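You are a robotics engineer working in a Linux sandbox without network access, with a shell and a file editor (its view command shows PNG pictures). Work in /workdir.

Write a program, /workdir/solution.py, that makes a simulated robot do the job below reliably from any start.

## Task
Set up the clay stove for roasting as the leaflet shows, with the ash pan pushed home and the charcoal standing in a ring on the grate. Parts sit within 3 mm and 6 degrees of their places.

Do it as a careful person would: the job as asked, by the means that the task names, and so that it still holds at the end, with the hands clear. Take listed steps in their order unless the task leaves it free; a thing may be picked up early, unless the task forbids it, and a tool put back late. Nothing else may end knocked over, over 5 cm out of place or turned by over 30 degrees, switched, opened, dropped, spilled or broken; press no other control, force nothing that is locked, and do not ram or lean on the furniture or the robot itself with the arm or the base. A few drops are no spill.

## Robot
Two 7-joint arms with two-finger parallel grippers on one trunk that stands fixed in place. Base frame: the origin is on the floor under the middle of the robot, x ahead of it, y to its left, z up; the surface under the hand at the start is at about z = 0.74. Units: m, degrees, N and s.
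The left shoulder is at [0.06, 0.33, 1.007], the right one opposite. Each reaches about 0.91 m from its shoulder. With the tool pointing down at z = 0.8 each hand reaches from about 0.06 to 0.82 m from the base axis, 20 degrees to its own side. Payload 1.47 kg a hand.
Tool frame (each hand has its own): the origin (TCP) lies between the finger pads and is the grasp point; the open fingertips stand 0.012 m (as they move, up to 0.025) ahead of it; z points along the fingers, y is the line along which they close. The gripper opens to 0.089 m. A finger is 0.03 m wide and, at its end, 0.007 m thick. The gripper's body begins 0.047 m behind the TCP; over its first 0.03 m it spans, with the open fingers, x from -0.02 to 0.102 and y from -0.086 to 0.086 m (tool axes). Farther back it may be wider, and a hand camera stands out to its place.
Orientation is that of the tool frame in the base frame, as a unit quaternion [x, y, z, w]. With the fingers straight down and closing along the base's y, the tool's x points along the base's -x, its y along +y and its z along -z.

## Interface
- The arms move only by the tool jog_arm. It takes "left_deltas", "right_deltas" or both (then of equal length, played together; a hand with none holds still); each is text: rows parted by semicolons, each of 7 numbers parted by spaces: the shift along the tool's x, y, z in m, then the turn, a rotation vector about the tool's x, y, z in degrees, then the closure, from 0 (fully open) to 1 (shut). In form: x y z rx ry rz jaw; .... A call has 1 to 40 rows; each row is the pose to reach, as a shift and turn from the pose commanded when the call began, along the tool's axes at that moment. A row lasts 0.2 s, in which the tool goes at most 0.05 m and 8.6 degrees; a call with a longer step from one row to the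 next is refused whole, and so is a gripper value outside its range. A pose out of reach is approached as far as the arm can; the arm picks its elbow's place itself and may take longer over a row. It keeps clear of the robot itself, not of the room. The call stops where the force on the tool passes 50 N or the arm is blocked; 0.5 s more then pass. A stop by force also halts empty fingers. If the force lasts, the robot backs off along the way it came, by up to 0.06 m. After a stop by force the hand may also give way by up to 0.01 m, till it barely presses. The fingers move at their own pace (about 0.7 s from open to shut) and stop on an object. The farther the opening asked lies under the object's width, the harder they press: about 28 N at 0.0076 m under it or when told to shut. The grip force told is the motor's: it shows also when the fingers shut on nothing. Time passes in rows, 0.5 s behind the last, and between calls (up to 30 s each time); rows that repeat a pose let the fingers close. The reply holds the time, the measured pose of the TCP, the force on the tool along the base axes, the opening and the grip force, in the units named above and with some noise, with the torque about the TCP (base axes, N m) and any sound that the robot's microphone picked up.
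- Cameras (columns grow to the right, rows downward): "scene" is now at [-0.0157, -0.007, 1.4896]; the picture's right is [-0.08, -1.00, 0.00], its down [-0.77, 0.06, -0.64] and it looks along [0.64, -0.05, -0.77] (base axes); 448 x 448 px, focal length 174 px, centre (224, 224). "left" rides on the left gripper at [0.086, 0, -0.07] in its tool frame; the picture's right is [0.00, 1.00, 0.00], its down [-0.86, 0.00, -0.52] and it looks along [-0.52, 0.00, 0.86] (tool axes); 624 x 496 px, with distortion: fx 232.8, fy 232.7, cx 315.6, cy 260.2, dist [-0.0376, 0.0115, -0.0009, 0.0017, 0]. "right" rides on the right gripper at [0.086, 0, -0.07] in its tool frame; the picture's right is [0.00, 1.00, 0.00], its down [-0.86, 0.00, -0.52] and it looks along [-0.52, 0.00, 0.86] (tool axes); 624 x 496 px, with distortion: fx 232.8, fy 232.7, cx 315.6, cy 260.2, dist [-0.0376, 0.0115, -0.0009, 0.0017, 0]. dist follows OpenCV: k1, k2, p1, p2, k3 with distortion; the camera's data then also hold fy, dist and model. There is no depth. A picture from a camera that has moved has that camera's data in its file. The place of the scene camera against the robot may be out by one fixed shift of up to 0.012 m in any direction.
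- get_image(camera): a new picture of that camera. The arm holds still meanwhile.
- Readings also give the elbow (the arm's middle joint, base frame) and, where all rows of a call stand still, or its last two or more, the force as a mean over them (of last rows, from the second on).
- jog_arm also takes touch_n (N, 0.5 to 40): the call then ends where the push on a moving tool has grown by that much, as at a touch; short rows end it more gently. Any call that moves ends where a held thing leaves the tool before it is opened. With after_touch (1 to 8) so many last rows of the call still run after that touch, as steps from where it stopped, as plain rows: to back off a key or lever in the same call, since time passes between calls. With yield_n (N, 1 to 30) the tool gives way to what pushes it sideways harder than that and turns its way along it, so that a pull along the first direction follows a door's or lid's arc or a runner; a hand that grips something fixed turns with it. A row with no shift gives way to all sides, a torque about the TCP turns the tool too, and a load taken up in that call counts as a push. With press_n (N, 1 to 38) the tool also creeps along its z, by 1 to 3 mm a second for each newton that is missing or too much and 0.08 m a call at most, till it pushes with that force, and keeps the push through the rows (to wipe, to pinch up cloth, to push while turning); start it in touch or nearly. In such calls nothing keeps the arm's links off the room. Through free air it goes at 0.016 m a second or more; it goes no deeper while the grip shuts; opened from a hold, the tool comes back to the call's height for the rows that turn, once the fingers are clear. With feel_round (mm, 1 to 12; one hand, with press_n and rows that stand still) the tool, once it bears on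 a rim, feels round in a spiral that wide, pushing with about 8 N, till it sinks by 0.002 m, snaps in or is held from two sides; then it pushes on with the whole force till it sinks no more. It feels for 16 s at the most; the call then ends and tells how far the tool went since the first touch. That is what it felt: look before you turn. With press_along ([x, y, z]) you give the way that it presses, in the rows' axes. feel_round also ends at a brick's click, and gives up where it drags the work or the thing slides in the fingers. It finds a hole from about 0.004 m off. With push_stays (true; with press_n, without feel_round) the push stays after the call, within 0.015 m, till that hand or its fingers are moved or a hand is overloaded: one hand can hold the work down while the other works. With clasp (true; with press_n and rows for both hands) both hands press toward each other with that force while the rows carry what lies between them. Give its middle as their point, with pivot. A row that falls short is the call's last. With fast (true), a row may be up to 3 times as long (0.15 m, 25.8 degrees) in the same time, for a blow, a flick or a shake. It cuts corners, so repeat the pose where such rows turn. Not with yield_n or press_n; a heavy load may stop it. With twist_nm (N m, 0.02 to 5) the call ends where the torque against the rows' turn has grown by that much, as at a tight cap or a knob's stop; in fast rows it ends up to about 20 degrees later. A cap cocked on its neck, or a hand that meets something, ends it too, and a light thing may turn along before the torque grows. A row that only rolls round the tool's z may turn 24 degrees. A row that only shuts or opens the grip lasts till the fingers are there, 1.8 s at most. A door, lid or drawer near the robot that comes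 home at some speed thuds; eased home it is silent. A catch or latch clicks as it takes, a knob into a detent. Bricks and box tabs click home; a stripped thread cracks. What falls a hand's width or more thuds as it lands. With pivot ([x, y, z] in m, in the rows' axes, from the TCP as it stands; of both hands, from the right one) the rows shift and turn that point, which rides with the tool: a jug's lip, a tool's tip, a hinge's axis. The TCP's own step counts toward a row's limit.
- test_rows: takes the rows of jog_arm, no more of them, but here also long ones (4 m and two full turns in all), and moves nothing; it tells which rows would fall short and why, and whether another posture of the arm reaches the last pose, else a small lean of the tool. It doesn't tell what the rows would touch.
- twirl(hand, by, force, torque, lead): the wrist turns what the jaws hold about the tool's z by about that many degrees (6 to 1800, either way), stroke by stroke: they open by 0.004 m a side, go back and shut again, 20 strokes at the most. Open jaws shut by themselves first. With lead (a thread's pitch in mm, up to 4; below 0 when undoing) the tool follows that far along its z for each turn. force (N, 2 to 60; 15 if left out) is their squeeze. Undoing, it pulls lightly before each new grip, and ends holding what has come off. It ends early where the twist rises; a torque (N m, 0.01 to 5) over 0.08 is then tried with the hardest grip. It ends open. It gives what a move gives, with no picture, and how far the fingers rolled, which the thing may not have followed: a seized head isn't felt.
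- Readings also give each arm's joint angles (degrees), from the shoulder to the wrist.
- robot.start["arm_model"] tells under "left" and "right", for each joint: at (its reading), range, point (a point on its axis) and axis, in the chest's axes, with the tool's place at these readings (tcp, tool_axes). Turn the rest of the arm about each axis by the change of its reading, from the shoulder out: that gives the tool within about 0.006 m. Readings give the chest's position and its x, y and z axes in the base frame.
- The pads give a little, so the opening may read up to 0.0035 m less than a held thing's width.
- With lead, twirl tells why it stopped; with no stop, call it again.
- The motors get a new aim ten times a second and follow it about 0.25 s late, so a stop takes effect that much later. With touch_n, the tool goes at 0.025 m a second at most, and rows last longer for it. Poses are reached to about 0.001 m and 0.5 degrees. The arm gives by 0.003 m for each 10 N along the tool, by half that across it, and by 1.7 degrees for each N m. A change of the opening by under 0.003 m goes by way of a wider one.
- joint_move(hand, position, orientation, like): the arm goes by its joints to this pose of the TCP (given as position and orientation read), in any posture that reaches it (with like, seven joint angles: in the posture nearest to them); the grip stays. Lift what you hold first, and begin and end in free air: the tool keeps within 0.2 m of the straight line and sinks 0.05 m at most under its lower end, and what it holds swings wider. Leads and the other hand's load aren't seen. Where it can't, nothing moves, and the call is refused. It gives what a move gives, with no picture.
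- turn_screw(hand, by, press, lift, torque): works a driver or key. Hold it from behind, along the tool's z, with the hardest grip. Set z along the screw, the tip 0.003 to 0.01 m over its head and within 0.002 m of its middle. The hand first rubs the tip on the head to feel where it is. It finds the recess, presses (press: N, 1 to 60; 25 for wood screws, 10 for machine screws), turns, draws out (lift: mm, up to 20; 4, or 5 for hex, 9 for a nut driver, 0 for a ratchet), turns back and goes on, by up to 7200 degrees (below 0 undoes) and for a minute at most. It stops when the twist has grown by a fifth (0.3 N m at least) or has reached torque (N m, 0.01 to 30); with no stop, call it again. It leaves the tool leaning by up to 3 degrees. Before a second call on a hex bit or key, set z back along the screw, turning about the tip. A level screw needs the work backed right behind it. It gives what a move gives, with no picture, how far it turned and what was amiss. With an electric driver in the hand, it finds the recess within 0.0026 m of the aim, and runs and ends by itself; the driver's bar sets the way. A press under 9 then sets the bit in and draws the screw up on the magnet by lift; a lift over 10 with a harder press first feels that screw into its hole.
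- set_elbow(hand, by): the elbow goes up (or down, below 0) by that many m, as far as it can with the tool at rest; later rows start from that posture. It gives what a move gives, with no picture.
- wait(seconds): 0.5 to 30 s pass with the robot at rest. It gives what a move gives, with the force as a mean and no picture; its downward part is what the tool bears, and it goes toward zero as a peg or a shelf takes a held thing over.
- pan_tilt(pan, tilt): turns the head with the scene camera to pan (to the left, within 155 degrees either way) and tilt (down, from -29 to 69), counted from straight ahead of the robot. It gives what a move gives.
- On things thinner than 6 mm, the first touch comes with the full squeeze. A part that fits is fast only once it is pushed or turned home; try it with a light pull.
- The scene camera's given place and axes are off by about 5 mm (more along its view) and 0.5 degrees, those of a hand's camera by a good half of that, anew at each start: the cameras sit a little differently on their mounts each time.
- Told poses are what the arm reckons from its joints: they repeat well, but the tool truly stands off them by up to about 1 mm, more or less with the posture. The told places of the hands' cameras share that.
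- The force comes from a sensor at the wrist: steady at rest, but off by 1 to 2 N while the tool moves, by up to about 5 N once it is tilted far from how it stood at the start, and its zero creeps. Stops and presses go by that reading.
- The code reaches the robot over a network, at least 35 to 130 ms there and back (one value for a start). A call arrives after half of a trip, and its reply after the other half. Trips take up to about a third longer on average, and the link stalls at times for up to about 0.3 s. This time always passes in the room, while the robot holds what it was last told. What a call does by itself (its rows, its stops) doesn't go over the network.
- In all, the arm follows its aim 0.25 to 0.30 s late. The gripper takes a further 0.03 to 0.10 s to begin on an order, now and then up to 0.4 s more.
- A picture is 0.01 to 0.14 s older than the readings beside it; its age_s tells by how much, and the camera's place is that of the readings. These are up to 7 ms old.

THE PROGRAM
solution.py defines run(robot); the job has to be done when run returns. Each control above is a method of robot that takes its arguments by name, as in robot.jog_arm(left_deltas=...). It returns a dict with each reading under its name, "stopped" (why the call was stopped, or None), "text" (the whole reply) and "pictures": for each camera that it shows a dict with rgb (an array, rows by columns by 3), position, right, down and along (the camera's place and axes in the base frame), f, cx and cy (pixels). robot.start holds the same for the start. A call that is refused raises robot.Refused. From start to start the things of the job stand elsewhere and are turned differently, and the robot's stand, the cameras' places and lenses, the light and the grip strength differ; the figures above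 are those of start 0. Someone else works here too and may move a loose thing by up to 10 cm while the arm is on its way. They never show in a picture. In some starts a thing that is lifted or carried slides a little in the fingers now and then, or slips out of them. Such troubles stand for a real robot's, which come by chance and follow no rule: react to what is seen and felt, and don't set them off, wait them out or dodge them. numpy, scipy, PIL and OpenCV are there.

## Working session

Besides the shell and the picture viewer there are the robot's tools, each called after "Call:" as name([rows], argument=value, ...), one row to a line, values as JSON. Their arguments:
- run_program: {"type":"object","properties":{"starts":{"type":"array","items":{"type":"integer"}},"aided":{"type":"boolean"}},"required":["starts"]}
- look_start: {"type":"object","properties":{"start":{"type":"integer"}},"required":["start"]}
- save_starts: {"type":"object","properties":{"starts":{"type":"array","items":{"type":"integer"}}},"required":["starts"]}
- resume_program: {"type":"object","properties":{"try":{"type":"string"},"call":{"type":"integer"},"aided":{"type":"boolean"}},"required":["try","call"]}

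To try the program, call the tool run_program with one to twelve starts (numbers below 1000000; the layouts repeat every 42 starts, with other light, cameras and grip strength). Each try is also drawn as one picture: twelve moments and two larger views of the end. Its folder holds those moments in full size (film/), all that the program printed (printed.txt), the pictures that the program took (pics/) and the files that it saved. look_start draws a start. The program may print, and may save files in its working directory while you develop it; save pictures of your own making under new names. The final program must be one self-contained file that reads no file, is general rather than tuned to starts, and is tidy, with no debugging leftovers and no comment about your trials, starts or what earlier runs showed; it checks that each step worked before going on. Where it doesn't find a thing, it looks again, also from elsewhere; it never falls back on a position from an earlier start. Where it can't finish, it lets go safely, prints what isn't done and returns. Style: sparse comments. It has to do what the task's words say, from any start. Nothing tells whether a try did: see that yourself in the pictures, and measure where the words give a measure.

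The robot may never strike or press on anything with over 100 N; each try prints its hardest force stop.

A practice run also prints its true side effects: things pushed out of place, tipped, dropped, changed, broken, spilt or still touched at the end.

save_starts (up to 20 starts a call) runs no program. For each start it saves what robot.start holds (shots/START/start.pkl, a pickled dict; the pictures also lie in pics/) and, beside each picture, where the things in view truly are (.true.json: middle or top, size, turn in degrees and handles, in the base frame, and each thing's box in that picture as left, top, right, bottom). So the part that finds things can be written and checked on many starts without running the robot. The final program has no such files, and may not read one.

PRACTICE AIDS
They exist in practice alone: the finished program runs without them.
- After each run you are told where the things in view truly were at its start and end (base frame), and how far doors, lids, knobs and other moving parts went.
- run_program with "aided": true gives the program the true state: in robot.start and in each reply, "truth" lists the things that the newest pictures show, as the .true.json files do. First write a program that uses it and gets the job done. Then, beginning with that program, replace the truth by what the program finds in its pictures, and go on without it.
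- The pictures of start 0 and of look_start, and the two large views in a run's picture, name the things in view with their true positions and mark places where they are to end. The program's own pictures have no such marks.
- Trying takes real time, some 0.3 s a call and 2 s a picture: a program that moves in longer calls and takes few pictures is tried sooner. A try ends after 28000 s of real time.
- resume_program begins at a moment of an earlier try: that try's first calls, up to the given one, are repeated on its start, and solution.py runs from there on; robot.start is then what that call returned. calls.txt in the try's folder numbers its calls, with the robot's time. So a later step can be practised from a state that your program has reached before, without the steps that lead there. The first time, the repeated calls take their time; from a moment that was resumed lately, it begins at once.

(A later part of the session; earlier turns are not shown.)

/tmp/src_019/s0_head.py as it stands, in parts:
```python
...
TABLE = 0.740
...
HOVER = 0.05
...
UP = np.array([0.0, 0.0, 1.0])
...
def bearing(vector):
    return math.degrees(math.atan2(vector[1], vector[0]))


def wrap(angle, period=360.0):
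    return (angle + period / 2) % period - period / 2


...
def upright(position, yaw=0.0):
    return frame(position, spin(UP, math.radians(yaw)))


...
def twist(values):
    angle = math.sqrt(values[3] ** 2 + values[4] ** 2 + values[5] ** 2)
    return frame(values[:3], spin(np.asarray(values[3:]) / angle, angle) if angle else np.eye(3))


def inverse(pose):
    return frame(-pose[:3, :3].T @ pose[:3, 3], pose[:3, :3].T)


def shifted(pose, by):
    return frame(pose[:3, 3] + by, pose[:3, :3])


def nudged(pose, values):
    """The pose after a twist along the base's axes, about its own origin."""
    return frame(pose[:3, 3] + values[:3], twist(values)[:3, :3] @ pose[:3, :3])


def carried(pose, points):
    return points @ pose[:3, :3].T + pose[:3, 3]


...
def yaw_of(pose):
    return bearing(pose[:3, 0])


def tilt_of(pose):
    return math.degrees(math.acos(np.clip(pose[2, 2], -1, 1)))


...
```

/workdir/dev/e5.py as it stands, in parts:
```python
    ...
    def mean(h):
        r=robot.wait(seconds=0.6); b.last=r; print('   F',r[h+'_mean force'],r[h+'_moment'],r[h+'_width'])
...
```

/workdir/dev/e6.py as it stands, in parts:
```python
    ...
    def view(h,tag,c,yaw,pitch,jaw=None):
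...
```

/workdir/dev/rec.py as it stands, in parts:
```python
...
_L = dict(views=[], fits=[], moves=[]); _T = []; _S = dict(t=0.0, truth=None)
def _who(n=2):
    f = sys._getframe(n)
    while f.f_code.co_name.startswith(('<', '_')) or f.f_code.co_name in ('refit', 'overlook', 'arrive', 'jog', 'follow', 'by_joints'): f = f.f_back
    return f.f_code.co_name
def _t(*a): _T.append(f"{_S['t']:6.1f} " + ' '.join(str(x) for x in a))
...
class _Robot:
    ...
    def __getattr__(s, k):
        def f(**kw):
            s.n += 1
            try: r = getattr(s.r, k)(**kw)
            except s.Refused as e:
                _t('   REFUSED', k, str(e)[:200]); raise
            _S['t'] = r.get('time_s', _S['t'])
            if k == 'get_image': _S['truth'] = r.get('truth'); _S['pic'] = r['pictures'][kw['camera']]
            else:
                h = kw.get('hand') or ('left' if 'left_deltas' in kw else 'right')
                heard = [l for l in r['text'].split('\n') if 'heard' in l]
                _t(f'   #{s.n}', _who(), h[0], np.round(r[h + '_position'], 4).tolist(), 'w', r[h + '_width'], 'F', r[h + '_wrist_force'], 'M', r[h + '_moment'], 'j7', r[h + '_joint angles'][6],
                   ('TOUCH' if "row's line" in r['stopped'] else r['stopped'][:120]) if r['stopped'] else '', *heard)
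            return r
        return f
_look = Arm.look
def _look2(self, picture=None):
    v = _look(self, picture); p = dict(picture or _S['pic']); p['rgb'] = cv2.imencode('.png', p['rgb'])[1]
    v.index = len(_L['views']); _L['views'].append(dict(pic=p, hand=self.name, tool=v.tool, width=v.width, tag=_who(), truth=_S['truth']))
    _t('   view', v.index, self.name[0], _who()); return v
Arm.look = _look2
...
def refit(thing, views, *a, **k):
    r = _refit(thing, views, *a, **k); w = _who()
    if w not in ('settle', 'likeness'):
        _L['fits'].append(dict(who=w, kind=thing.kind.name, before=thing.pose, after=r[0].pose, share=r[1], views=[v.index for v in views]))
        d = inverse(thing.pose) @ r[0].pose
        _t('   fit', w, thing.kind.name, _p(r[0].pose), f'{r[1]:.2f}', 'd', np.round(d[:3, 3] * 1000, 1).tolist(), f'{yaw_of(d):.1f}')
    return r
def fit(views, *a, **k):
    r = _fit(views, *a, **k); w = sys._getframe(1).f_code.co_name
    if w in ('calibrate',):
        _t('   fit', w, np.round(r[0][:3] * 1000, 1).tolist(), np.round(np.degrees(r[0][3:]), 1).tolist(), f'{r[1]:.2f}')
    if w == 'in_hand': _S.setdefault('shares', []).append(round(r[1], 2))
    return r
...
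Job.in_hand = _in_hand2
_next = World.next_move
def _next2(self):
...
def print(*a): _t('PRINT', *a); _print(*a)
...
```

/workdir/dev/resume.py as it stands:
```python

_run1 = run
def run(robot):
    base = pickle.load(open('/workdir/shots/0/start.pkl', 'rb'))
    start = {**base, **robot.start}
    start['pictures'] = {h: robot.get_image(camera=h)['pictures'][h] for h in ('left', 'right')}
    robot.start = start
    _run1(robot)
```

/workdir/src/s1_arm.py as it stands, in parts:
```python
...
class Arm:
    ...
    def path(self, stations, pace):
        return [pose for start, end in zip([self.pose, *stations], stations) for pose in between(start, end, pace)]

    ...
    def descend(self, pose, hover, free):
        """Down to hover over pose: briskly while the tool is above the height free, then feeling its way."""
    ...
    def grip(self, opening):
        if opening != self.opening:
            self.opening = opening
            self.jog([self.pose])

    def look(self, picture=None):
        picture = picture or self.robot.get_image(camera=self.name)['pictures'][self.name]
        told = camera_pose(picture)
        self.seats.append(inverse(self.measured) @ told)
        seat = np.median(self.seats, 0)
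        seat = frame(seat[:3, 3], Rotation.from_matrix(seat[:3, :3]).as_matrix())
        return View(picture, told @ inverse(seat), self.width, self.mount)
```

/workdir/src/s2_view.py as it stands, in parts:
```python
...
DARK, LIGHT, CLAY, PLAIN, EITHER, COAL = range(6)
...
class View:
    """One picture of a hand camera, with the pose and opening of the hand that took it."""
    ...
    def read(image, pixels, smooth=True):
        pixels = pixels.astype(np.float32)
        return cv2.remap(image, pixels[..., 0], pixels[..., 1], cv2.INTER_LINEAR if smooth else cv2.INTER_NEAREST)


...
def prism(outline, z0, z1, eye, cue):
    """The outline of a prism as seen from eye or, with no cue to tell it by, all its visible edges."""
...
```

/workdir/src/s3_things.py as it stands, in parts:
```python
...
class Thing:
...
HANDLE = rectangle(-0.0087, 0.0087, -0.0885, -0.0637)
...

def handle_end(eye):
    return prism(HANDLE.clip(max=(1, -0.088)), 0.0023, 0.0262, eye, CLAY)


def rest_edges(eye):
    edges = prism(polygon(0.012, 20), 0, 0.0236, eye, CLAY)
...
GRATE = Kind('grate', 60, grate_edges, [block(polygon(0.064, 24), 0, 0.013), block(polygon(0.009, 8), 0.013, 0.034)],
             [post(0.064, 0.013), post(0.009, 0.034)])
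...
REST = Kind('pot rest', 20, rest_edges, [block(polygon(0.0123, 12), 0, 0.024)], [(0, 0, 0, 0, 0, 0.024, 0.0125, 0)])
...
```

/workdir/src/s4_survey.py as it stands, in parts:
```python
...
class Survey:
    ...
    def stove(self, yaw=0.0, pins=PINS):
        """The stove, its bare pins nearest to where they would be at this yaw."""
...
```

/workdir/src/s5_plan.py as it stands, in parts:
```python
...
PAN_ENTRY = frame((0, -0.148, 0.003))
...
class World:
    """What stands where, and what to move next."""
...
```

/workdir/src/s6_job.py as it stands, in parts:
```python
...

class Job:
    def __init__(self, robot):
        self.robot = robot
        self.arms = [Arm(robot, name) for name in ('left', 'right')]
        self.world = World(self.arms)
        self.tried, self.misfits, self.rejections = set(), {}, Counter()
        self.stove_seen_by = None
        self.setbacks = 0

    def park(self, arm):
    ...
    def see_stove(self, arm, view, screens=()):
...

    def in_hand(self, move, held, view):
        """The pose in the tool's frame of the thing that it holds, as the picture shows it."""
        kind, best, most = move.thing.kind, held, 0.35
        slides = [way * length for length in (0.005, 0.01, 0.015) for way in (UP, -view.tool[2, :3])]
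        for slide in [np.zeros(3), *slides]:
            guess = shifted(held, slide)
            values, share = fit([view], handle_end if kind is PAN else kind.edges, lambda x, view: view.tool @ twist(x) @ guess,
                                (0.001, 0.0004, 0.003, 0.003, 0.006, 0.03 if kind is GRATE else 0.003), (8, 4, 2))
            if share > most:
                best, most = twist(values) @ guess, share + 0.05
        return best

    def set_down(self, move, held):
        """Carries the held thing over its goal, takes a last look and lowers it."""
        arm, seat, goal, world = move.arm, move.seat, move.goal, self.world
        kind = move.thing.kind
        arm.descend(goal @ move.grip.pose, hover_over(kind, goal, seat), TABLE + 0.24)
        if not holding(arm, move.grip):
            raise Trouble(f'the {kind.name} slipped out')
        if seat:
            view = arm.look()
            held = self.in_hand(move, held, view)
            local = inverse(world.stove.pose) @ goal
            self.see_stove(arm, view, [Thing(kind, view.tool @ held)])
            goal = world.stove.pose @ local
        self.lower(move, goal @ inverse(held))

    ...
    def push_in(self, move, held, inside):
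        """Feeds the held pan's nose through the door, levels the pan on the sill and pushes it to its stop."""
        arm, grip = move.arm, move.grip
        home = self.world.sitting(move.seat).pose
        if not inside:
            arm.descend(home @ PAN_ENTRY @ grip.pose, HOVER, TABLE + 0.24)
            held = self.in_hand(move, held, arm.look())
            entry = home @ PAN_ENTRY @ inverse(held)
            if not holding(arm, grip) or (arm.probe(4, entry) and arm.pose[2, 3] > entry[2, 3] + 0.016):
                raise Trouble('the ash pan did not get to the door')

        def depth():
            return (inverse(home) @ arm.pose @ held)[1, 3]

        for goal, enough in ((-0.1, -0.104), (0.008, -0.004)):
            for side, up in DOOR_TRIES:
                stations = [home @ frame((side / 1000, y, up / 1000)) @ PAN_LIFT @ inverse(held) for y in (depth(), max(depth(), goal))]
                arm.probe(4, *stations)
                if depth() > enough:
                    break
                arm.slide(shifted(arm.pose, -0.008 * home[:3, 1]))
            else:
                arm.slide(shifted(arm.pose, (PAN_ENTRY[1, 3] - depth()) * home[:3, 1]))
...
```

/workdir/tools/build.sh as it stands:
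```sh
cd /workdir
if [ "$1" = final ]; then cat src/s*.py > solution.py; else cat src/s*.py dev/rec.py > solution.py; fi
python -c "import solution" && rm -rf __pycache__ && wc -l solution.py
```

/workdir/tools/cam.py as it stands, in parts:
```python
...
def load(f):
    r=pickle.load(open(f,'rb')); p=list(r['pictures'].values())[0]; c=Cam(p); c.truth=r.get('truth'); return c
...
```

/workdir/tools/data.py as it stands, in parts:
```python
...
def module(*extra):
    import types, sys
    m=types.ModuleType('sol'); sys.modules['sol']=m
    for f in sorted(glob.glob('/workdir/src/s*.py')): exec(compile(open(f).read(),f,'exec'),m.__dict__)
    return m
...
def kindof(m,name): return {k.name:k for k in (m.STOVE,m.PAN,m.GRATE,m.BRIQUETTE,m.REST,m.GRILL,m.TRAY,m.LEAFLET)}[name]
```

```bash
cd /workdir; cat > /tmp/a.py <<'E'
import sys; sys.path.insert(0,'/workdir/tools')
from data import *
m=module()
K=pickle.load(open('/tmp/inhand.pkl','rb'))
for k in K:
    f,e=k['f'],k['e']
    if f['kind']=='ash pan': continue
    b=m.carried(e['tool']@f['before'],k['mid']); a=m.carried(e['tool']@m.twist(f['values'])@f['before'],k['mid']); R=e['tool'][:3,:3]
    d=(k['c']-b)*1000
    if np.linalg.norm(d)>2.5: print(k['run'][4:],f['kind'][:5],'pitch',round(180-m.tilt_of(e['tool'])),'world',d.round(1),'tool',(d@R).round(1),'est',((a-b)@R*1000).round(1),'%.2f'%f['share'])
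E
python /tmp/a.py; grep -h -A6 "fit in_hand \[-[58]" runs/02[25]_start24/trace.txt | cut -c1-150
```

```text
start10 grate pitch 0 world [-0.6  0.3 -5.5] tool [-0.5 -0.4  5.5] est [-0.3 -0.3  6.5] 0.77
start10 briqu pitch 0 world [-0.6 -1.  -3.7] tool [1.  0.5 3.7] est [ 0.4 -0.2  3.8] 0.41
start10 briqu pitch 0 world [-0.   0.4 -4. ] tool [ 0.4 -0.1  4. ] est [ 0.5 -0.4  3.5] 0.66
start10 pot r pitch 15 world [-2.6  0.5 -2.3] tool [-1.9 -0.1  2.9] est [ 0.1 -0.   1.6] 1.00
start20 briqu pitch 0 world [ 0.1  0.2 -2.7] tool [-0.1 -0.2  2.7] est [ 0.7 -0.1  2.7] 0.54
start21 briqu pitch 0 world [ 0.8  0.1 -3.3] tool [ 0.1 -0.8  3.3] est [0.3 0.1 3.1] 0.65
start21 grill pitch 0 world [ 0.4 -0.  -6.4] tool [0.4 0.1 6.4] est [ 0.2 -0.3  7.2] 0.76
start29 briqu pitch 0 world [-0.3 -0.3 -2.9] tool [-0.   0.4  2.9] est [ 0.5 -0.1  3.1] 0.50
start60 briqu pitch 0 world [-0.1 -0.2 -3.4] tool [-0.3 -0.   3.4] est [-0.2  0.   3.9] 0.88
start7 briqu pitch 0 world [ 0.8  0.5 -5.5] tool [-0.9 -0.3  5.5] est [ 0.4 -0.   6.2] 0.40
start13 grate pitch 0 world [-0.6 -0.3 -5.4] tool [-0.7  0.1  5.4] est [0.4 0.2 5.6] 0.78
start13 briqu pitch 0 world [-1.6  0.4 -3.5] tool [-1.6 -0.   3.5] est [0.2 0.2 3. ] 0.41
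start24 briqu pitch 0 world [-0.5 -0.5 -2.4] tool [0.6 0.5 2.4] est [0.2 0.1 3.2] 0.68
start35 briqu pitch 0 world [ 0.3  0.5 -3. ] tool [-0.6  0.3  3. ] est [0.2 0.2 3.2] 0.91
start35 briqu pitch 0 world [ 0.4  0.1 -3.8] tool [ 0.3 -0.3  3.8] est [0.3 0.2 3.3] 0.68
start35 grill pitch 0 world [ 0.3 -0.3 -2.9] tool [0.3 0.4 2.9] est [-0.3  0.2  2.9] 0.73
start36 briqu pitch 15 world [ 0.3 -0.3 -3.4] tool [-1.1  0.4  3.2] est [-1.2  0.1  4.1] 0.67
start39 grate pitch 0 world [ 0.3 -0.1 -3.1] tool [ 0.3 -0.1  3.1] est [ 0.7 -0.2  3.3] 0.73
start39 pot r pitch 15 world [-1.4  1.   2.2] tool [ 1.   0.2 -2.6] est [ 0.9  0.  -2.3] 1.00
start52 briqu pitch 0 world [0.4 1.9 2.4] tool [-0.9 -1.7 -2.4] est [-0.6 -0.1 -0.6] 0.89
start52 briqu pitch 0 world [0.3 2.3 1.6] tool [-1.1 -2.  -1.6] est [-0.   0.  -0.5] 0.64
start24 briqu pitch 0 world [-0.9 -1.3 -2.9] tool [1.4 0.7 2.9] est [ 1.  -0.1  3.7] 0.59
start24 briqu pitch 15 world [ -0.4   0.5 -13.2] tool [-2.8  0.1 12.9] est [-3.1  0.1 12.5] 0.54
start41 grill pitch 0 world [ 0.2 -0.1 -4.8] tool [0.2 0.1 4.8] est [-0.3 -0.1  5.2] 0.77
start14 briqu pitch 0 world [ 0.1 -0.7 -3.6] tool [0.  0.7 3.6] est [ 0.4 -0.1  4.4] 0.59
start2 grate pitch 0 world [-1.3 -2.1 -4.7] tool [2.5 0.  4.7] est [ 1.7 -0.   5.7] 0.74
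start2 briqu pitch 0 world [-1.1 -0.2 -3.8] tool [-0.2 -1.1  3.8] est [ 0.6 -0.1  4.6] 0.87
start24 briqu pitch 15 world [-1.1  1.  -3.6] tool [0.5 0.1 3.8] est [-0.4 -0.2  3.5] 0.68
start36 briqu pitch 0 world [-0.1 -0.5 -3.6] tool [0.3 0.5 3.6] est [ 0.5 -0.   4.3] 0.66
start36 grill pitch 0 world [-0.5 -0.5 -3.4] tool [-0.4  0.6  3.4] est [-1.2  0.   3.6] 0.72
1132.2    fit in_hand [-5.6, 0.0, 4.7] [-0.0, -0.1, -0.0] [0.49, 0.46, 0.55, 0.21, 0.65, 0.18, 0.22]
1132.2    fit see_stove stove (0.4072,-0.0359,0.7400,-3.8) 1.00 d [-0.5, -1.0, 0.0] -0.0
1134.6    #553 probe r [0.4116, 0.0455, 0.9347] w 0.0238 F [-0.7, -0.9, -0.4] M [0.06, -0.07, -0.03] j7 -61.3 TOUCH
1135.5    #554 grip r [0.4117, 0.0456, 0.9349] w 0.0312 F [-0.6, -0.3, -0.3] M [0.06, -0.06, -0.03] j7 -61.3 
1136.9    #555 slide r [0.4115, 0.0453, 1.0257] w 0.0312 F [-0.6, -0.4, -0.4] M [0.08, -0.06, -0.04] j7 -49.2 
1138.1    #556 grip r [0.4117, 0.0452, 1.026] w 0.0889 F [-0.4, -0.6, -0.4] M [0.1, -0.04, -0.02] j7 -49.3 
1139.3    #557 travel r [0.3942, -0.0824, 1.0247] w 0.0889 F [-0.5, -0.3, -0.5] M [0.07, -0.05, -0.02] j7 -54.3 
--
 781.8    fit in_hand [-8.3, -0.2, 6.8] [0.0, -0.1, 0.0] [0.46, 0.46, 0.46, 0.28, 0.49, 0.17, 0.59]
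 781.8    fit see_stove stove (0.4080,-0.0338,0.7400,-5.4) 0.97 d [-1.3, 0.4, 0.0] -0.2
 784.2    #386 probe r [0.4189, 0.0494, 0.9369] w 0.0238 F [-0.1, -0.9, -0.3] M [0.1, 0.0, -0.04] j7 -97.1 TOUCH
 785.1    #387 grip r [0.4188, 0.0494, 0.9368] w 0.0312 F [-0.1, -0.5, -0.4] M [0.1, 0.02, -0.02] j7 -97.1 
 786.5    #388 slide r [0.4185, 0.0487, 1.0253] w 0.0312 F [-0.1, -0.6, -0.2] M [0.09, 0.01, -0.03] j7 -91.5 
 787.7    #389 grip r [0.4185, 0.0488, 1.0248] w 0.0889 F [-0.4, -0.2, -0.5] M [0.06, -0.02, -0.03] j7 -91.6 
 789.4    #390 travel r [0.4317, -0.0759, 1.0255] w 0.0889 F [0.1, -0.3, -0.4] M [0.06, 0.05, 0.0] j7 -104.7 
```

```bash
cd /workdir; cat > /tmp/a.py <<'E'
import sys; sys.path.insert(0,'/workdir/tools')
from data import *
m=module()
K=pickle.load(open('/tmp/inhand.pkl','rb'))
def variant(kind,held,view,side,gain):
    best,most=held,0.35
    pose=view.tool@held
    level=m.upright((0,0,0),m.bearing(view.tool[:3,1])-90)
    for slide in (0,.005,.01,.015):
        guess=m.shifted(pose,-slide*m.UP)
        place=lambda x,view: m.nudged(guess,np.r_[level[:3,:3]@x[:3],x[3:]])
        values,share=m.fit([view],kind.edges,place,(side,min(side,.0004),.003,0,0,.03 if kind is m.GRATE else 0),(8,4,2))
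        if share>most: best,most=m.inverse(view.tool)@place(values,view),share+gain
    return best
R={}
for k in K:
    f,e=k['f'],k['e']
    if f['kind']=='ash pan': continue
    p=dict(e['pic']); p['rgb']=cv2.imdecode(p['rgb'],1); v=m.View(p,e['tool'],e['width'],k['mount']); kind=kindof(m,f['kind'])
    for name,H in (('none',f['before']),('now',m.twist(f['values'])@f['before']),('z only',variant(kind,f['before'],v,0,.05)),('tight',variant(kind,f['before'],v,.0002,.05)),('1mm',variant(kind,f['before'],v,.001,.05)),('tight.15',variant(kind,f['before'],v,.0002,.15))):
        R.setdefault((f['kind'],name),[]).append((m.carried(e['tool']@H,k['mid'])-k['c'])*1000)
for key,r in sorted(R.items()):
    r=np.array(r); h=np.hypot(r[:,0],r[:,1]); print(key,len(r),'horiz rms %.2f max %.1f | z mean %.1f sd %.2f range %.1f %.1f'%(np.sqrt((h**2).mean()),h.max(),r[:,2].mean(),r[:,2].std(),r[:,2].min(),r[:,2].max()))
E
python /tmp/a.py
```

```text
('briquette', '1mm') 200 horiz rms 0.87 max 2.3 | z mean -0.6 sd 0.52 range -1.9 1.1
('briquette', 'none') 200 horiz rms 0.88 max 2.3 | z mean -0.4 sd 1.69 range -2.4 13.2
('briquette', 'now') 200 horiz rms 0.87 max 2.3 | z mean -0.6 sd 0.51 range -1.9 0.9
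('briquette', 'tight') 200 horiz rms 0.88 max 2.3 | z mean -0.7 sd 0.65 range -2.8 3.9
('briquette', 'tight.15') 200 horiz rms 0.88 max 2.3 | z mean -0.7 sd 0.73 range -2.8 5.9
('briquette', 'z only') 200 horiz rms 0.88 max 2.3 | z mean -0.7 sd 0.62 range -2.8 2.7
('grate', '1mm') 33 horiz rms 0.85 max 1.9 | z mean -0.8 sd 0.61 range -1.9 0.4
('grate', 'none') 33 horiz rms 1.00 max 2.5 | z mean 0.7 sd 1.60 range -0.7 5.5
('grate', 'now') 33 horiz rms 0.87 max 1.9 | z mean -0.9 sd 0.57 range -1.9 0.3
('grate', 'tight') 33 horiz rms 0.86 max 1.8 | z mean -0.8 sd 0.59 range -1.9 0.4
('grate', 'tight.15') 33 horiz rms 0.86 max 1.8 | z mean -0.8 sd 0.59 range -1.9 0.4
('grate', 'z only') 33 horiz rms 1.00 max 2.5 | z mean -0.6 sd 1.15 range -1.9 4.7
('grill', '1mm') 33 horiz rms 0.84 max 1.5 | z mean -0.5 sd 0.55 range -1.7 0.7
('grill', 'none') 33 horiz rms 0.85 max 1.5 | z mean 0.4 sd 1.58 range -0.9 6.4
('grill', 'now') 33 horiz rms 0.76 max 1.6 | z mean -0.5 sd 0.53 range -1.7 0.7
('grill', 'tight') 33 horiz rms 0.83 max 1.5 | z mean -0.6 sd 0.54 range -1.6 0.7
('grill', 'tight.15') 33 horiz rms 0.83 max 1.5 | z mean -0.6 sd 0.54 range -1.6 0.7
('grill', 'z only') 33 horiz rms 0.85 max 1.5 | z mean -0.8 sd 0.49 range -2.0 0.0
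('pot rest', '1mm') 97 horiz rms 1.12 max 4.1 | z mean 0.3 sd 1.00 range -4.9 2.3
('pot rest', 'none') 97 horiz rms 0.99 max 2.6 | z mean -0.1 sd 0.58 range -2.2 2.3
('pot rest', 'now') 97 horiz rms 1.25 max 5.6 | z mean 0.0 sd 1.44 range -9.7 1.9
('pot rest', 'tight') 97 horiz rms 0.99 max 2.6 | z mean -0.1 sd 2.16 range -20.1 2.7
('pot rest', 'tight.15') 97 horiz rms 0.99 max 2.6 | z mean 0.1 sd 0.69 range -1.5 2.7
('pot rest', 'z only') 97 horiz rms 0.99 max 2.6 | z mean -0.1 sd 2.16 range -20.1 2.9
```

```bash
cd /workdir; python - <<'E'
p='src/s6_job.py'; s=open(p).read()
def rep(a,b,cnt=1):
    global s
    assert s.count(a)==cnt,(a,s.count(a)); s=s.replace(a,b)
i=s.index('    def in_hand('); j=s.index('    def set_down(')
s=s[:i]+s[j:]
rep('''class Job:
''','''def in_hand(thing, view):
    """A held thing where the picture shows it, as it may have slid down between the fingers."""
    best, most = thing, 0.35
    for slide in (0, 0.005, 0.01, 0.015):
        guess = Thing(thing.kind, shifted(thing.pose, -slide * UP))
        fitted, share = refit(guess, [view], (0.0003, 0.0003, 0.003, 0, 0, 0.03 if thing.kind is GRATE else 0), (8, 4, 2))
        if share > most:
            best, most = fitted, share + (0.15 if thing.kind is REST else 0.05)
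    return best


class Job:
''')
rep('''            held = self.in_hand(move, held, view)
            local = inverse(world.stove.pose) @ goal
            self.see_stove(arm, view, [Thing(kind, view.tool @ held)])
            goal = world.stove.pose @ local
''','''            thing = in_hand(Thing(kind, view.tool @ held), view)
            local = inverse(world.stove.pose) @ goal
            self.see_stove(arm, view, [thing])
            goal, held = world.stove.pose @ local, inverse(view.tool) @ thing.pose
''')
rep('''            arm.descend(home @ PAN_ENTRY @ grip.pose, HOVER, TABLE + 0.24)
            held = self.in_hand(move, held, arm.look())
            entry = home @ PAN_ENTRY @ inverse(held)
''','''            entry = home @ PAN_ENTRY @ inverse(held)
            arm.descend(entry, HOVER, TABLE + 0.24)
''')
rep("(0.008, -0.004)):","(0.008, -0.004 if inside else -0.008)):")
open(p,'w').write(s)
p='src/s3_things.py'; s=open(p).read()
rep('''def handle_end(eye):
    return prism(HANDLE.clip(max=(1, -0.088)), 0.0023, 0.0262, eye, CLAY)


''','')
open(p,'w').write(s)
p='dev/rec.py'; s=open(p).read()
i=s.index("    if w == 'in_hand'"); j=s.index("_next = World.next_move")
s=s[:i]+'''    return r
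_in_hand = in_hand
def in_hand(thing, view):
    r = _in_hand(thing, view); d = inverse(thing.pose) @ r.pose
    _t('   fit in_hand', np.round((r.place - thing.place) * 1000, 1).tolist(), f'{yaw_of(d):.1f}')
    _L['fits'].append(dict(who='held', kind=thing.kind.name, before=thing.pose, after=r.pose, share=1, views=[view.index])); return r
'''+s[j:]
rep("if w not in ('settle', 'likeness'):","if w not in ('settle', 'likeness', 'in_hand'):")
rep("('refit', 'overlook',","('refit', 'best_fit', 'overlook',")
open(p,'w').write(s)
E
cat > /tmp/a.py <<'E'
import sys; sys.path.insert(0,'/workdir/tools')
from data import *
m=module()
K=pickle.load(open('/tmp/inhand.pkl','rb'))
R={}
for k in K:
    f,e=k['f'],k['e']
    if f['kind']=='ash pan': continue
    p=dict(e['pic']); p['rgb']=cv2.imdecode(p['rgb'],1); v=m.View(p,e['tool'],e['width'],k['mount']); kind=kindof(m,f['kind'])
    t=m.in_hand(m.Thing(kind,v.tool@f['before']),v)
    R.setdefault(f['kind'],[]).append([*((m.carried(t.pose,k['mid'])-k['c'])*1000),m.wrap(t.yaw-m.yaw_of(v.tool@m.twist(f['values'])@f['before']))])
for key,r in sorted(R.items()):
    r=np.array(r); h=np.hypot(r[:,0],r[:,1]); print(key,len(r),'horiz rms %.2f max %.1f | z mean %.1f sd %.2f range %.1f %.1f'%(np.sqrt((h**2).mean()),h.max(),r[:,2].mean(),r[:,2].std(),r[:,2].min(),r[:,2].max()),'yaw diff',np.abs(r[:,3]).max().round(1))
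E
python /tmp/a.py; grep -n "in_hand\|handle_end" src/*.py tools/*.py dev/resume.py dev/inject.py
```

```text
briquette 200 horiz rms 0.87 max 2.3 | z mean -0.7 sd 0.55 range -2.5 1.5 yaw diff 0.0
grate 33 horiz rms 0.85 max 1.9 | z mean -0.8 sd 0.60 range -1.9 0.4 yaw diff 0.3
grill 33 horiz rms 0.84 max 1.5 | z mean -0.5 sd 0.54 range -1.6 0.7 yaw diff 0.4
pot rest 97 horiz rms 0.98 max 2.6 | z mean 0.1 sd 0.68 range -1.5 2.6 yaw diff 0.0
src/s6_job.py:36:def in_hand(thing, view):
src/s6_job.py:230:            thing = in_hand(Thing(kind, view.tool @ held), view)
tools/show.py:12:            pose=v.tool@m.twist(f['values'])@f['before'] if f['who']=='in_hand' else f['after']
tools/show.py:15:            items.append((e(m.carried(m.inverse(pose),v.eye)),pose,(0,255,0) if f['who']!='in_hand' else (0,255,255)))
```

```bash
cd /workdir; bash tools/build.sh; python tools/mock.py 0 37 14; python -m pyflakes solution.py 2>/dev/null | head
```

```text
1860 solution.py
0 0cm 0d 2s ~br15 Pl28 Gl15 Bl30 Br Br15 Bl ~bl Br ~bl Br Rr Rr Rr15 Lr
37 14cm 77d 2s ~br ~bl Sr ~pl15 Pr28 Gl15 Bl Br Bl Bl Bl Bl Rr Rr Rr15 Lr
14 0cm 0d 2s ~pl Pl28 Gl Bl Bl Bl15 Bl Bl ~br30 Br Rr15 Rr Rr15 Lr
```

Call:
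run_program(starts=[37,2,36,30,103,105,98,111,125,94], aided=true)

```text
start 37: the program ran to its end; ended at 688 s after 357 calls; force stops 0; side effects: none; picture: runs/027_start37/film.png
truly, at the start (base frame, m): clay stove middle [0.703, -0.029, 0.821], turned -86.0 degrees; ash pan middle [0.76, 0.171, 0.758], turned -95.0 degrees; clay grate middle [0.791, 0.296, 0.762], turned -95.0 degrees; charcoal briquette middle [0.675, 0.447, 0.767], turned -58.0 degrees; charcoal briquette middle [0.458, 0.045, 0.767], turned 45.0 degrees; charcoal briquette middle [0.564, 0.315, 0.772], turned -139.0 degrees; charcoal briquette middle [0.636, 0.341, 0.772], turned 23.0 degrees; charcoal briquette middle [0.428, 0.364, 0.767], turned 154.0 degrees; charcoal briquette middle [0.428, -0.059, 0.767], turned 91.0 degrees; pot rest middle [0.495, -0.415, 0.758], turned -134.0 degrees; pot rest middle [0.567, -0.365, 0.757], turned -36.0 degrees; pot rest middle [0.482, -0.171, 0.752], turned -1.0 degrees; round grill middle [0.708, -0.38, 0.759], turned -89.0 degrees
truly, at the end (base frame, m): clay stove middle [0.579, -0.008, 0.821], turned -17.0 degrees; ash pan middle [0.564, -0.056, 0.767], turned -17.0 degrees; charcoal briquette middle [0.619, -0.02, 0.854], turned -77.0 degrees; charcoal briquette middle [0.54, 0.004, 0.854], turned 103.0 degrees; charcoal briquette middle [0.609, 0.02, 0.854], turned -137.0 degrees; charcoal briquette middle [0.549, -0.036, 0.854], turned 43.0 degrees; charcoal briquette middle [0.57, 0.032, 0.854], turned -137.0 degrees; charcoal briquette middle [0.588, -0.049, 0.854], turned 43.0 degrees; pot rest middle [0.497, -0.416, 0.758], turned -134.0 degrees; pot rest middle [0.494, -0.027, 0.902],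 turned -180.0 degrees; round grill middle [0.71, -0.38, 0.759], turned -89.0 degrees
Looking again, as the briquette is not where it was.
Looking again, as the pot rest is stuck fast.
Looking again, as the pot rest is stuck fast.
Not in place: 1 pot rest, 1 grill

start 2: the program ran to its end; ended at 714 s after 354 calls; force stops 0; side effects: none; picture: runs/027_start2/film.png
truly, at the start (base frame, m): clay stove middle [0.655, -0.006, 0.821], turned -17.0 degrees; ash pan middle [0.848, -0.01, 0.753], turned 16.0 degrees; clay grate middle [0.719, 0.335, 0.762], turned -87.0 degrees; charcoal briquette middle [0.531, 0.168, 0.772], turned 79.0 degrees; charcoal briquette middle [0.614, 0.214, 0.772], turned -51.0 degrees; charcoal briquette middle [0.498, 0.472, 0.767], turned -82.0 degrees; charcoal briquette middle [0.413, 0.223, 0.767], turned 168.0 degrees; charcoal briquette middle [0.533, 0.235, 0.772], turned 48.0 degrees; charcoal briquette middle [0.471, 0.289, 0.767], turned -177.0 degrees; pot rest middle [0.491, -0.147, 0.752], turned -109.0 degrees; pot rest middle [0.522, -0.337, 0.757], turned 111.0 degrees; pot rest middle [0.659, -0.228, 0.752], turned -123.0 degrees; round grill middle [0.713, -0.371, 0.759], turned -88.0 degrees; grill tray middle [0.668, -0.372, 0.747], turned -88.0 degrees
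truly, at the end (base frame, m): clay stove middle [0.52, -0.037, 0.821], turned -8.0 degrees; ash pan middle [0.513, -0.086, 0.767], turned -8.0 degrees; clay grate middle [0.521, -0.036, 0.832], turned -129.0 degrees; charcoal briquette middle [0.495, -0.069, 0.854], turned -9.0 degrees; charcoal briquette middle [0.546, -0.005, 0.854], turned 51.0 degrees; charcoal briquette middle [0.562, -0.043, 0.854], turned -8.0 degrees; charcoal briquette middle [0.537, -0.075, 0.854], turned 172.0 degrees; charcoal briquette middle [0.481, -0.031, 0.854], turned 52.0 degrees; charcoal briquette middle [0.505, 0.001, 0.854], turned -128.0 degrees; pot rest middle [0.533, 0.05, 0.902], turned -44.0 degrees; pot rest middle [0.438, -0.069, 0.902], turned 141.0 degrees; pot rest middle [0.59, -0.091, 0.902], turned 30.0 degrees; round grill middle [0.522, -0.037, 0.928], turned -8.0 degrees
Looking again, as the briquette is not where it was.
Looking again, as a thing slipped out of the left hand.
The stove is set up.

start 36: the program ran to its end; ended at 635 s after 301 calls; force stops 0; side effects: none; picture: runs/027_start36/film.png
truly, at the start (base frame, m): clay stove middle [0.649, -0.136, 0.821], turned -13.0 degrees; ash pan middle [0.691, 0.142, 0.758], turned -90.0 degrees; clay grate middle [0.71, 0.27, 0.762], turned -90.0 degrees; charcoal briquette middle [0.718, 0.43, 0.767], turned -110.0 degrees; charcoal briquette middle [0.397, 0.109, 0.767], turned -10.0 degrees; charcoal briquette middle [0.484, 0.202, 0.772], turned -104.0 degrees; charcoal briquette middle [0.579, 0.232, 0.772], turned -142.0 degrees; charcoal briquette middle [0.525, 0.052, 0.767], turned 155.0 degrees; charcoal briquette middle [0.286, 0.133, 0.767], turned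 24.0 degrees; pot rest middle [0.344, -0.325, 0.752], turned 28.0 degrees; pot rest middle [0.443, -0.57, 0.752], turned 57.0 degrees; pot rest middle [0.41, -0.331, 0.752], turned 150.0 degrees; round grill middle [0.649, -0.401, 0.759], turned 69.0 degrees; charcoal tray middle [0.622, 0.225, 0.747], turned -90.0 degrees
truly, at the end (base frame, m): clay stove middle [0.649, -0.136, 0.821], turned -13.0 degrees; ash pan middle [0.639, -0.184, 0.767], turned -13.0 degrees; charcoal briquette middle [0.677, -0.104, 0.854], turned 47.0 degrees; charcoal briquette middle [0.662, -0.175, 0.854], turned -13.0 degrees; charcoal briquette middle [0.61, -0.127, 0.854], turned -72.0 degrees; charcoal briquette middle [0.69, -0.145, 0.854], turned -133.0 degrees; charcoal briquette middle [0.637, -0.096, 0.854], turned -72.0 degrees; charcoal briquette middle [0.621, -0.166, 0.854], turned -13.0 degrees; pot rest middle [0.714, -0.196, 0.902], turned 175.0 degrees; pot rest middle [0.566, -0.162, 0.902], turned 138.0 degrees; round grill middle [0.65, -0.136, 0.928], turned -12.0 degrees
Looking again, as a thing slipped out of the right hand.
The stove is set up.

start 30: the program ran to its end; ended at 696 s after 340 calls; force stops 0; side effects: none; picture: runs/027_start30/film.png
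truly, at the start (base frame, m): clay stove middle [0.627, 0.0, 0.821], turned -90.0 degrees; ash pan middle [0.625, 0.252, 0.758], turned 91.0 degrees; clay grate middle [0.695, 0.373, 0.762], turned 180.0 degrees; charcoal briquette middle [0.495, 0.543, 0.767], turned 86.0 degrees; charcoal briquette middle [0.516, 0.155, 0.767], turned -26.0 degrees; charcoal briquette middle [0.551, 0.403, 0.772], turned -158.0 degrees; charcoal briquette middle [0.494, 0.327, 0.772], turned -62.0 degrees; charcoal briquette middle [0.664, 0.149, 0.767], turned -82.0 degrees; pot rest middle [0.705, -0.154, 0.752], turned 71.0 degrees; pot rest middle [0.537, -0.145, 0.752], turned 116.0 degrees; pot rest middle [0.406, -0.187, 0.752], turned 118.0 degrees; round grill middle [0.639, -0.371, 0.759], turned -99.0 degrees; charcoal tray middle [0.622, 0.325, 0.747], turned -90.0 degrees; grill tray middle [0.595, -0.364, 0.747], turned -99.0 degrees
truly, at the end (base frame, m): clay stove middle [0.529, -0.025, 0.821], turned -19.0 degrees; ash pan middle [0.512, -0.071, 0.767], turned -19.0 degrees; charcoal briquette middle [0.559, 0.002, 0.854], turned 102.0 degrees; charcoal briquette middle [0.536, -0.065, 0.854], turned -19.0 degrees; charcoal briquette middle [0.568, -0.038, 0.854], turned -79.0 degrees; charcoal briquette middle [0.49, -0.011, 0.854], turned -18.0 degrees; charcoal briquette middle [0.498, -0.051, 0.854], turned -78.0 degrees; charcoal briquette middle [0.521, 0.015, 0.854], turned 42.0 degrees; pot rest middle [0.442, -0.043, 0.902], turned -130.0 degrees; pot rest middle [0.587, -0.09, 0.902], turned 143.0 degrees; round grill middle [0.53, -0.024, 0.928], turned 162.0 degrees
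Looking again, as a thing slipped out of the right hand.
The stove is set up.

start 103: the program ran to its end; ended at 660 s after 321 calls; force stops 0; side effects: none; picture: runs/027_start103/film.png
truly, at the start (base frame, m): clay stove middle [0.666, -0.052, 0.821], turned 12.0 degrees; ash pan middle [0.75, 0.186, 0.758], turned 76.0 degrees; clay grate middle [0.774, 0.327, 0.762], turned -89.0 degrees; charcoal briquette middle [0.615, 0.105, 0.767], turned 36.0 degrees; charcoal briquette middle [0.608, 0.364, 0.772], turned 114.0 degrees; charcoal briquette middle [0.451, 0.378, 0.767], turned -110.0 degrees; charcoal briquette middle [0.495, -0.007, 0.767], turned 94.0 degrees; charcoal briquette middle [0.596, 0.499, 0.767], turned 86.0 degrees; charcoal briquette middle [0.553, 0.247, 0.772], turned 173.0 degrees; pot rest middle [0.426, -0.099, 0.752], turned -132.0 degrees; pot rest middle [0.42, -0.278, 0.752], turned 3.0 degrees; pot rest middle [0.578, -0.431, 0.757], turned 115.0 degrees; round grill middle [0.717, -0.375, 0.759], turned -90.0 degrees
truly, at the end (base frame, m): clay stove middle [0.54, -0.032, 0.821], turned 11.0 degrees; ash pan middle [0.55, -0.081, 0.767], turned 11.0 degrees; clay grate middle [0.54, -0.032, 0.832], turned -169.0 degrees; charcoal briquette middle [0.5, -0.04, 0.854], turned 11.0 degrees; charcoal briquette middle [0.527, -0.071, 0.854], turned 71.0 degrees; charcoal briquette middle [0.554, 0.007, 0.854], turned -109.0 degrees; charcoal briquette middle [0.581, -0.024, 0.854], turned -169.0 degrees; charcoal briquette middle [0.566, -0.062, 0.854], turned -49.0 degrees; charcoal briquette middle [0.513, -0.001, 0.854], turned 131.0 degrees; pot rest middle [0.523, 0.055, 0.902],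 turned -125.0 degrees; pot rest middle [0.474, -0.09, 0.902], turned 55.0 degrees; pot rest middle [0.624, -0.06, 0.902], turned -48.0 degrees; round grill middle [0.541, -0.032, 0.928], turned 11.0 degrees
Looking again, as the briquette is not where it was.
The stove is set up.

start 105: the program ran to its end; ended at 605 s after 297 calls; force stops 0; side effects: none; picture: runs/027_start105/film.png
truly, at the start (base frame, m): clay stove middle [0.624, 0.009, 0.821], turned -91.0 degrees; ash pan middle [0.691, 0.242, 0.758], turned -90.0 degrees; clay grate middle [0.71, 0.37, 0.762], turned -90.0 degrees; charcoal briquette middle [0.578, 0.538, 0.767], turned 86.0 degrees; charcoal briquette middle [0.813, 0.096, 0.767], turned 14.0 degrees; charcoal briquette middle [0.693, 0.49, 0.767], turned -122.0 degrees; charcoal briquette middle [0.547, 0.31, 0.772], turned -179.0 degrees; charcoal briquette middle [0.506, 0.536, 0.767], turned -178.0 degrees; charcoal briquette middle [0.467, 0.103, 0.767], turned -129.0 degrees; pot rest middle [0.624, -0.144, 0.752], turned -17.0 degrees; pot rest middle [0.531, -0.134, 0.752], turned -118.0 degrees; pot rest middle [0.464, -0.492, 0.752], turned 23.0 degrees; round grill middle [0.646, -0.308, 0.759], turned -90.0 degrees; charcoal tray middle [0.622, 0.325, 0.747], turned -90.0 degrees
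truly, at the end (base frame, m): clay stove middle [0.559, 0.013, 0.821], turned -155.0 degrees; ash pan middle [0.538, 0.058, 0.767], turned -155.0 degrees; clay grate middle [0.559, 0.014, 0.832], turned -34.0 degrees; charcoal briquette middle [0.596, 0.03, 0.854], turned 86.0 degrees; charcoal briquette middle [0.593, -0.01, 0.854], turned -34.0 degrees; charcoal briquette middle [0.526, 0.037, 0.854], turned 25.0 degrees; charcoal briquette middle [0.562, 0.053, 0.854], turned -155.0 degrees; charcoal briquette middle [0.556, -0.028, 0.854], turned -95.0 degrees; charcoal briquette middle [0.522, -0.005, 0.854], turned 25.0 degrees; pot rest middle [0.471, 0.02, 0.902], turned 12.0 degrees; pot rest middle [0.597, -0.067, 0.902], turned 89.0 degrees; round grill middle [0.56, 0.013, 0.928], turned 26.0 degrees
The stove is set up.

start 98: the program ran to its end; ended at 598 s after 311 calls; force stops 0; side effects: none; picture: runs/027_start98/film.png
truly, at the start (base frame, m): clay stove middle [0.569, -0.02, 0.821], turned -54.0 degrees; ash pan middle [0.691, 0.192, 0.758], turned -90.0 degrees; clay grate middle [0.707, 0.339, 0.762], turned -150.0 degrees; charcoal briquette middle [0.319, 0.222, 0.767], turned -38.0 degrees; charcoal briquette middle [0.573, 0.353, 0.772], turned -41.0 degrees; charcoal briquette middle [0.608, 0.462, 0.767], turned 6.0 degrees; charcoal briquette middle [0.496, 0.182, 0.772], turned 68.0 degrees; charcoal briquette middle [0.518, 0.252, 0.772], turned -106.0 degrees; pot rest middle [0.681, -0.508, 0.757], turned -136.0 degrees; pot rest middle [0.403, -0.356, 0.752], turned 109.0 degrees; pot rest middle [0.537, -0.235, 0.757], turned -139.0 degrees; round grill middle [0.644, -0.355, 0.759], turned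 88.0 degrees; grill tray middle [0.622, -0.375, 0.747], turned 0.0 degrees; charcoal tray middle [0.622, 0.276, 0.747], turned -90.0 degrees
truly, at the end (base frame, m): clay stove middle [0.543, -0.013, 0.821], turned -24.0 degrees; ash pan middle [0.522, -0.058, 0.767], turned -24.0 degrees; clay grate middle [0.544, -0.013, 0.832], turned 157.0 degrees; charcoal briquette middle [0.537, 0.028, 0.854], turned -24.0 degrees; charcoal briquette middle [0.509, -0.038, 0.854], turned -24.0 degrees; charcoal briquette middle [0.582, -0.03, 0.854], turned -24.0 degrees; charcoal briquette middle [0.548, -0.053, 0.854], turned -24.0 degrees; charcoal briquette middle [0.505, 0.004, 0.854], turned -84.0 degrees; charcoal briquette middle [0.576, 0.012, 0.854], turned -23.0 degrees; pot rest middle [0.455, -0.022, 0.902], turned 61.0 degrees; pot rest middle [0.595, -0.084, 0.902], turned -55.0 degrees; pot rest middle [0.578, 0.067, 0.902], turned -143.0 degrees; round grill middle [0.544, -0.013, 0.928], turned 156.0 degrees
The stove is set up.

start 111: the program ran to its end; ended at 796 s after 394 calls; force stops 0; side effects: none; picture: runs/027_start111/film.png
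truly, at the start (base frame, m): clay stove middle [0.615, 0.038, 0.821], turned -92.0 degrees; ash pan middle [0.696, 0.222, 0.758], turned -90.0 degrees; clay grate middle [0.715, 0.35, 0.762], turned -90.0 degrees; charcoal briquette middle [0.367, 0.357, 0.767], turned 175.0 degrees; charcoal briquette middle [0.51, 0.245, 0.772], turned -45.0 degrees; charcoal briquette middle [0.655, 0.537, 0.767], turned -127.0 degrees; charcoal briquette middle [0.403, 0.206, 0.767], turned 63.0 degrees; charcoal briquette middle [0.44, 0.538, 0.767], turned 157.0 degrees; pot rest middle [0.336, -0.234, 0.752], turned -63.0 degrees; pot rest middle [0.628, -0.157, 0.752], turned 167.0 degrees; pot rest middle [0.434, -0.046, 0.752], turned 96.0 degrees; round grill middle [0.555, -0.361, 0.759], turned 96.0 degrees; charcoal tray middle [0.627, 0.305, 0.747], turned -90.0 degrees
truly, at the end (base frame, m): clay stove middle [0.555, -0.002, 0.821], turned -20.0 degrees; ash pan middle [0.54, -0.049, 0.767], turned -20.0 degrees; clay grate middle [0.555, -0.003, 0.832], turned -19.0 degrees; charcoal briquette middle [0.586, 0.025, 0.854], turned 101.0 degrees; charcoal briquette middle [0.517, 0.011, 0.854], turned -20.0 degrees; charcoal briquette middle [0.594, -0.016, 0.854], turned -140.0 degrees; charcoal briquette middle [0.548, 0.038, 0.854], turned -20.0 degrees; charcoal briquette middle [0.563, -0.043, 0.854], turned 100.0 degrees; charcoal briquette middle [0.524, -0.029, 0.854], turned 160.0 degrees; pot rest middle [0.585, 0.081, 0.902], turned -115.0 degrees; pot rest middle [0.612, -0.069, 0.902], turned -22.0 degrees; pot rest middle [0.468, -0.018, 0.902], turned -103.0 degrees; round grill middle [0.555, -0.002, 0.928], turned 160.0 degrees
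Looking again, as the fingers met something over the ash pan.
Looking again, as a thing slipped out of the right hand.
The stove is set up.

start 125: the program ran to its end; ended at 789 s after 356 calls; force stops 0; side effects: none; picture: runs/027_start125/film.png
truly, at the start (base frame, m): clay stove middle [0.614, 0.05, 0.821], turned -93.0 degrees; ash pan middle [0.823, 0.107, 0.753], turned 162.0 degrees; clay grate middle [0.728, 0.379, 0.762], turned -15.0 degrees; charcoal briquette middle [0.634, 0.607, 0.767], turned -156.0 degrees; charcoal briquette middle [0.446, 0.221, 0.767], turned -116.0 degrees; charcoal briquette middle [0.457, -0.038, 0.767], turned -178.0 degrees; charcoal briquette middle [0.6, 0.255, 0.772], turned 148.0 degrees; charcoal briquette middle [0.46, 0.082, 0.767], turned -39.0 degrees; charcoal briquette middle [0.465, 0.373, 0.767], turned 64.0 degrees; pot rest middle [0.691, -0.111, 0.752], turned 95.0 degrees; pot rest middle [0.509, -0.27, 0.757], turned 53.0 degrees; pot rest middle [0.534, -0.124, 0.752], turned -127.0 degrees; round grill middle [0.704, -0.295, 0.759], turned -91.0 degrees
truly, at the end (base frame, m): clay stove middle [0.42, 0.062, 0.821], turned 4.0 degrees; ash pan middle [0.422, 0.012, 0.767], turned 4.0 degrees; clay grate middle [0.42, 0.061, 0.832], turned 4.0 degrees; charcoal briquette middle [0.397, 0.096, 0.854], turned -56.0 degrees; charcoal briquette middle [0.438, 0.097, 0.854], turned 124.0 degrees; charcoal briquette middle [0.461, 0.064, 0.854], turned 4.0 degrees; charcoal briquette middle [0.402, 0.025, 0.854], turned 4.0 degrees; charcoal briquette middle [0.443, 0.028, 0.854], turned -56.0 degrees; charcoal briquette middle [0.38, 0.06, 0.854], turned 124.0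 degrees; pot rest middle [0.346, 0.013, 0.902], turned 158.0 degrees; pot rest middle [0.414, 0.15, 0.902], turned 115.0 degrees; pot rest middle [0.498, 0.023, 0.902], turned -40.0 degrees; round grill middle [0.421, 0.062, 0.928], turned 3.0 degrees
Looking again, as a thing slipped out of the left hand.
The stove is set up.

start 94: the program ran to its end; ended at 609 s after 291 calls; force stops 0; side effects: none; picture: runs/027_start94/film.png
truly, at the start (base frame, m): clay stove middle [0.5, 0.051, 0.821], turned -7.0 degrees; ash pan middle [0.708, 0.271, 0.758], turned -94.0 degrees; clay grate middle [0.71, 0.407, 0.762], turned 31.0 degrees; charcoal briquette middle [0.588, 0.577, 0.767], turned 69.0 degrees; charcoal briquette middle [0.56, 0.453, 0.772], turned -36.0 degrees; charcoal briquette middle [0.411, 0.277, 0.767], turned 89.0 degrees; charcoal briquette middle [0.508, 0.358, 0.772], turned 96.0 degrees; charcoal briquette middle [0.33, 0.297, 0.767], turned -114.0 degrees; charcoal briquette middle [0.403, 0.422, 0.767], turned 15.0 degrees; pot rest middle [0.341, 0.021, 0.752], turned 14.0 degrees; pot rest middle [0.656, -0.007, 0.752], turned -80.0 degrees; pot rest middle [0.374, -0.143, 0.752], turned -105.0 degrees; round grill middle [0.582, -0.299, 0.759], turned -20.0 degrees; grill tray middle [0.622, -0.275, 0.747], turned -90.0 degrees
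truly, at the end (base frame, m): clay stove middle [0.5, 0.051, 0.821], turned -7.0 degrees; ash pan middle [0.494, 0.001, 0.767], turned -7.0 degrees; clay grate middle [0.5, 0.05, 0.832], turned -7.0 degrees; charcoal briquette middle [0.524, 0.083, 0.854], turned 113.0 degrees; charcoal briquette middle [0.476, 0.017, 0.854], turned -7.0 degrees; charcoal briquette middle [0.54, 0.045, 0.854], turned 112.0 degrees; charcoal briquette middle [0.484, 0.088, 0.854], turned -66.0 degrees; charcoal briquette middle [0.459, 0.055, 0.854], turned -67.0 degrees; charcoal briquette middle [0.515, 0.013, 0.854], turned 173.0 degrees; pot rest middle [0.569, -0.003, 0.902], turned 13.0 degrees; pot rest middle [0.419, 0.017, 0.902], turned -45.0 degrees; pot rest middle [0.511, 0.137, 0.902], turned -93.0 degrees; round grill middle [0.501, 0.051, 0.928], turned -8.0 degrees
Looking again, as the ash pan is not where it was.
The stove is set up.
```

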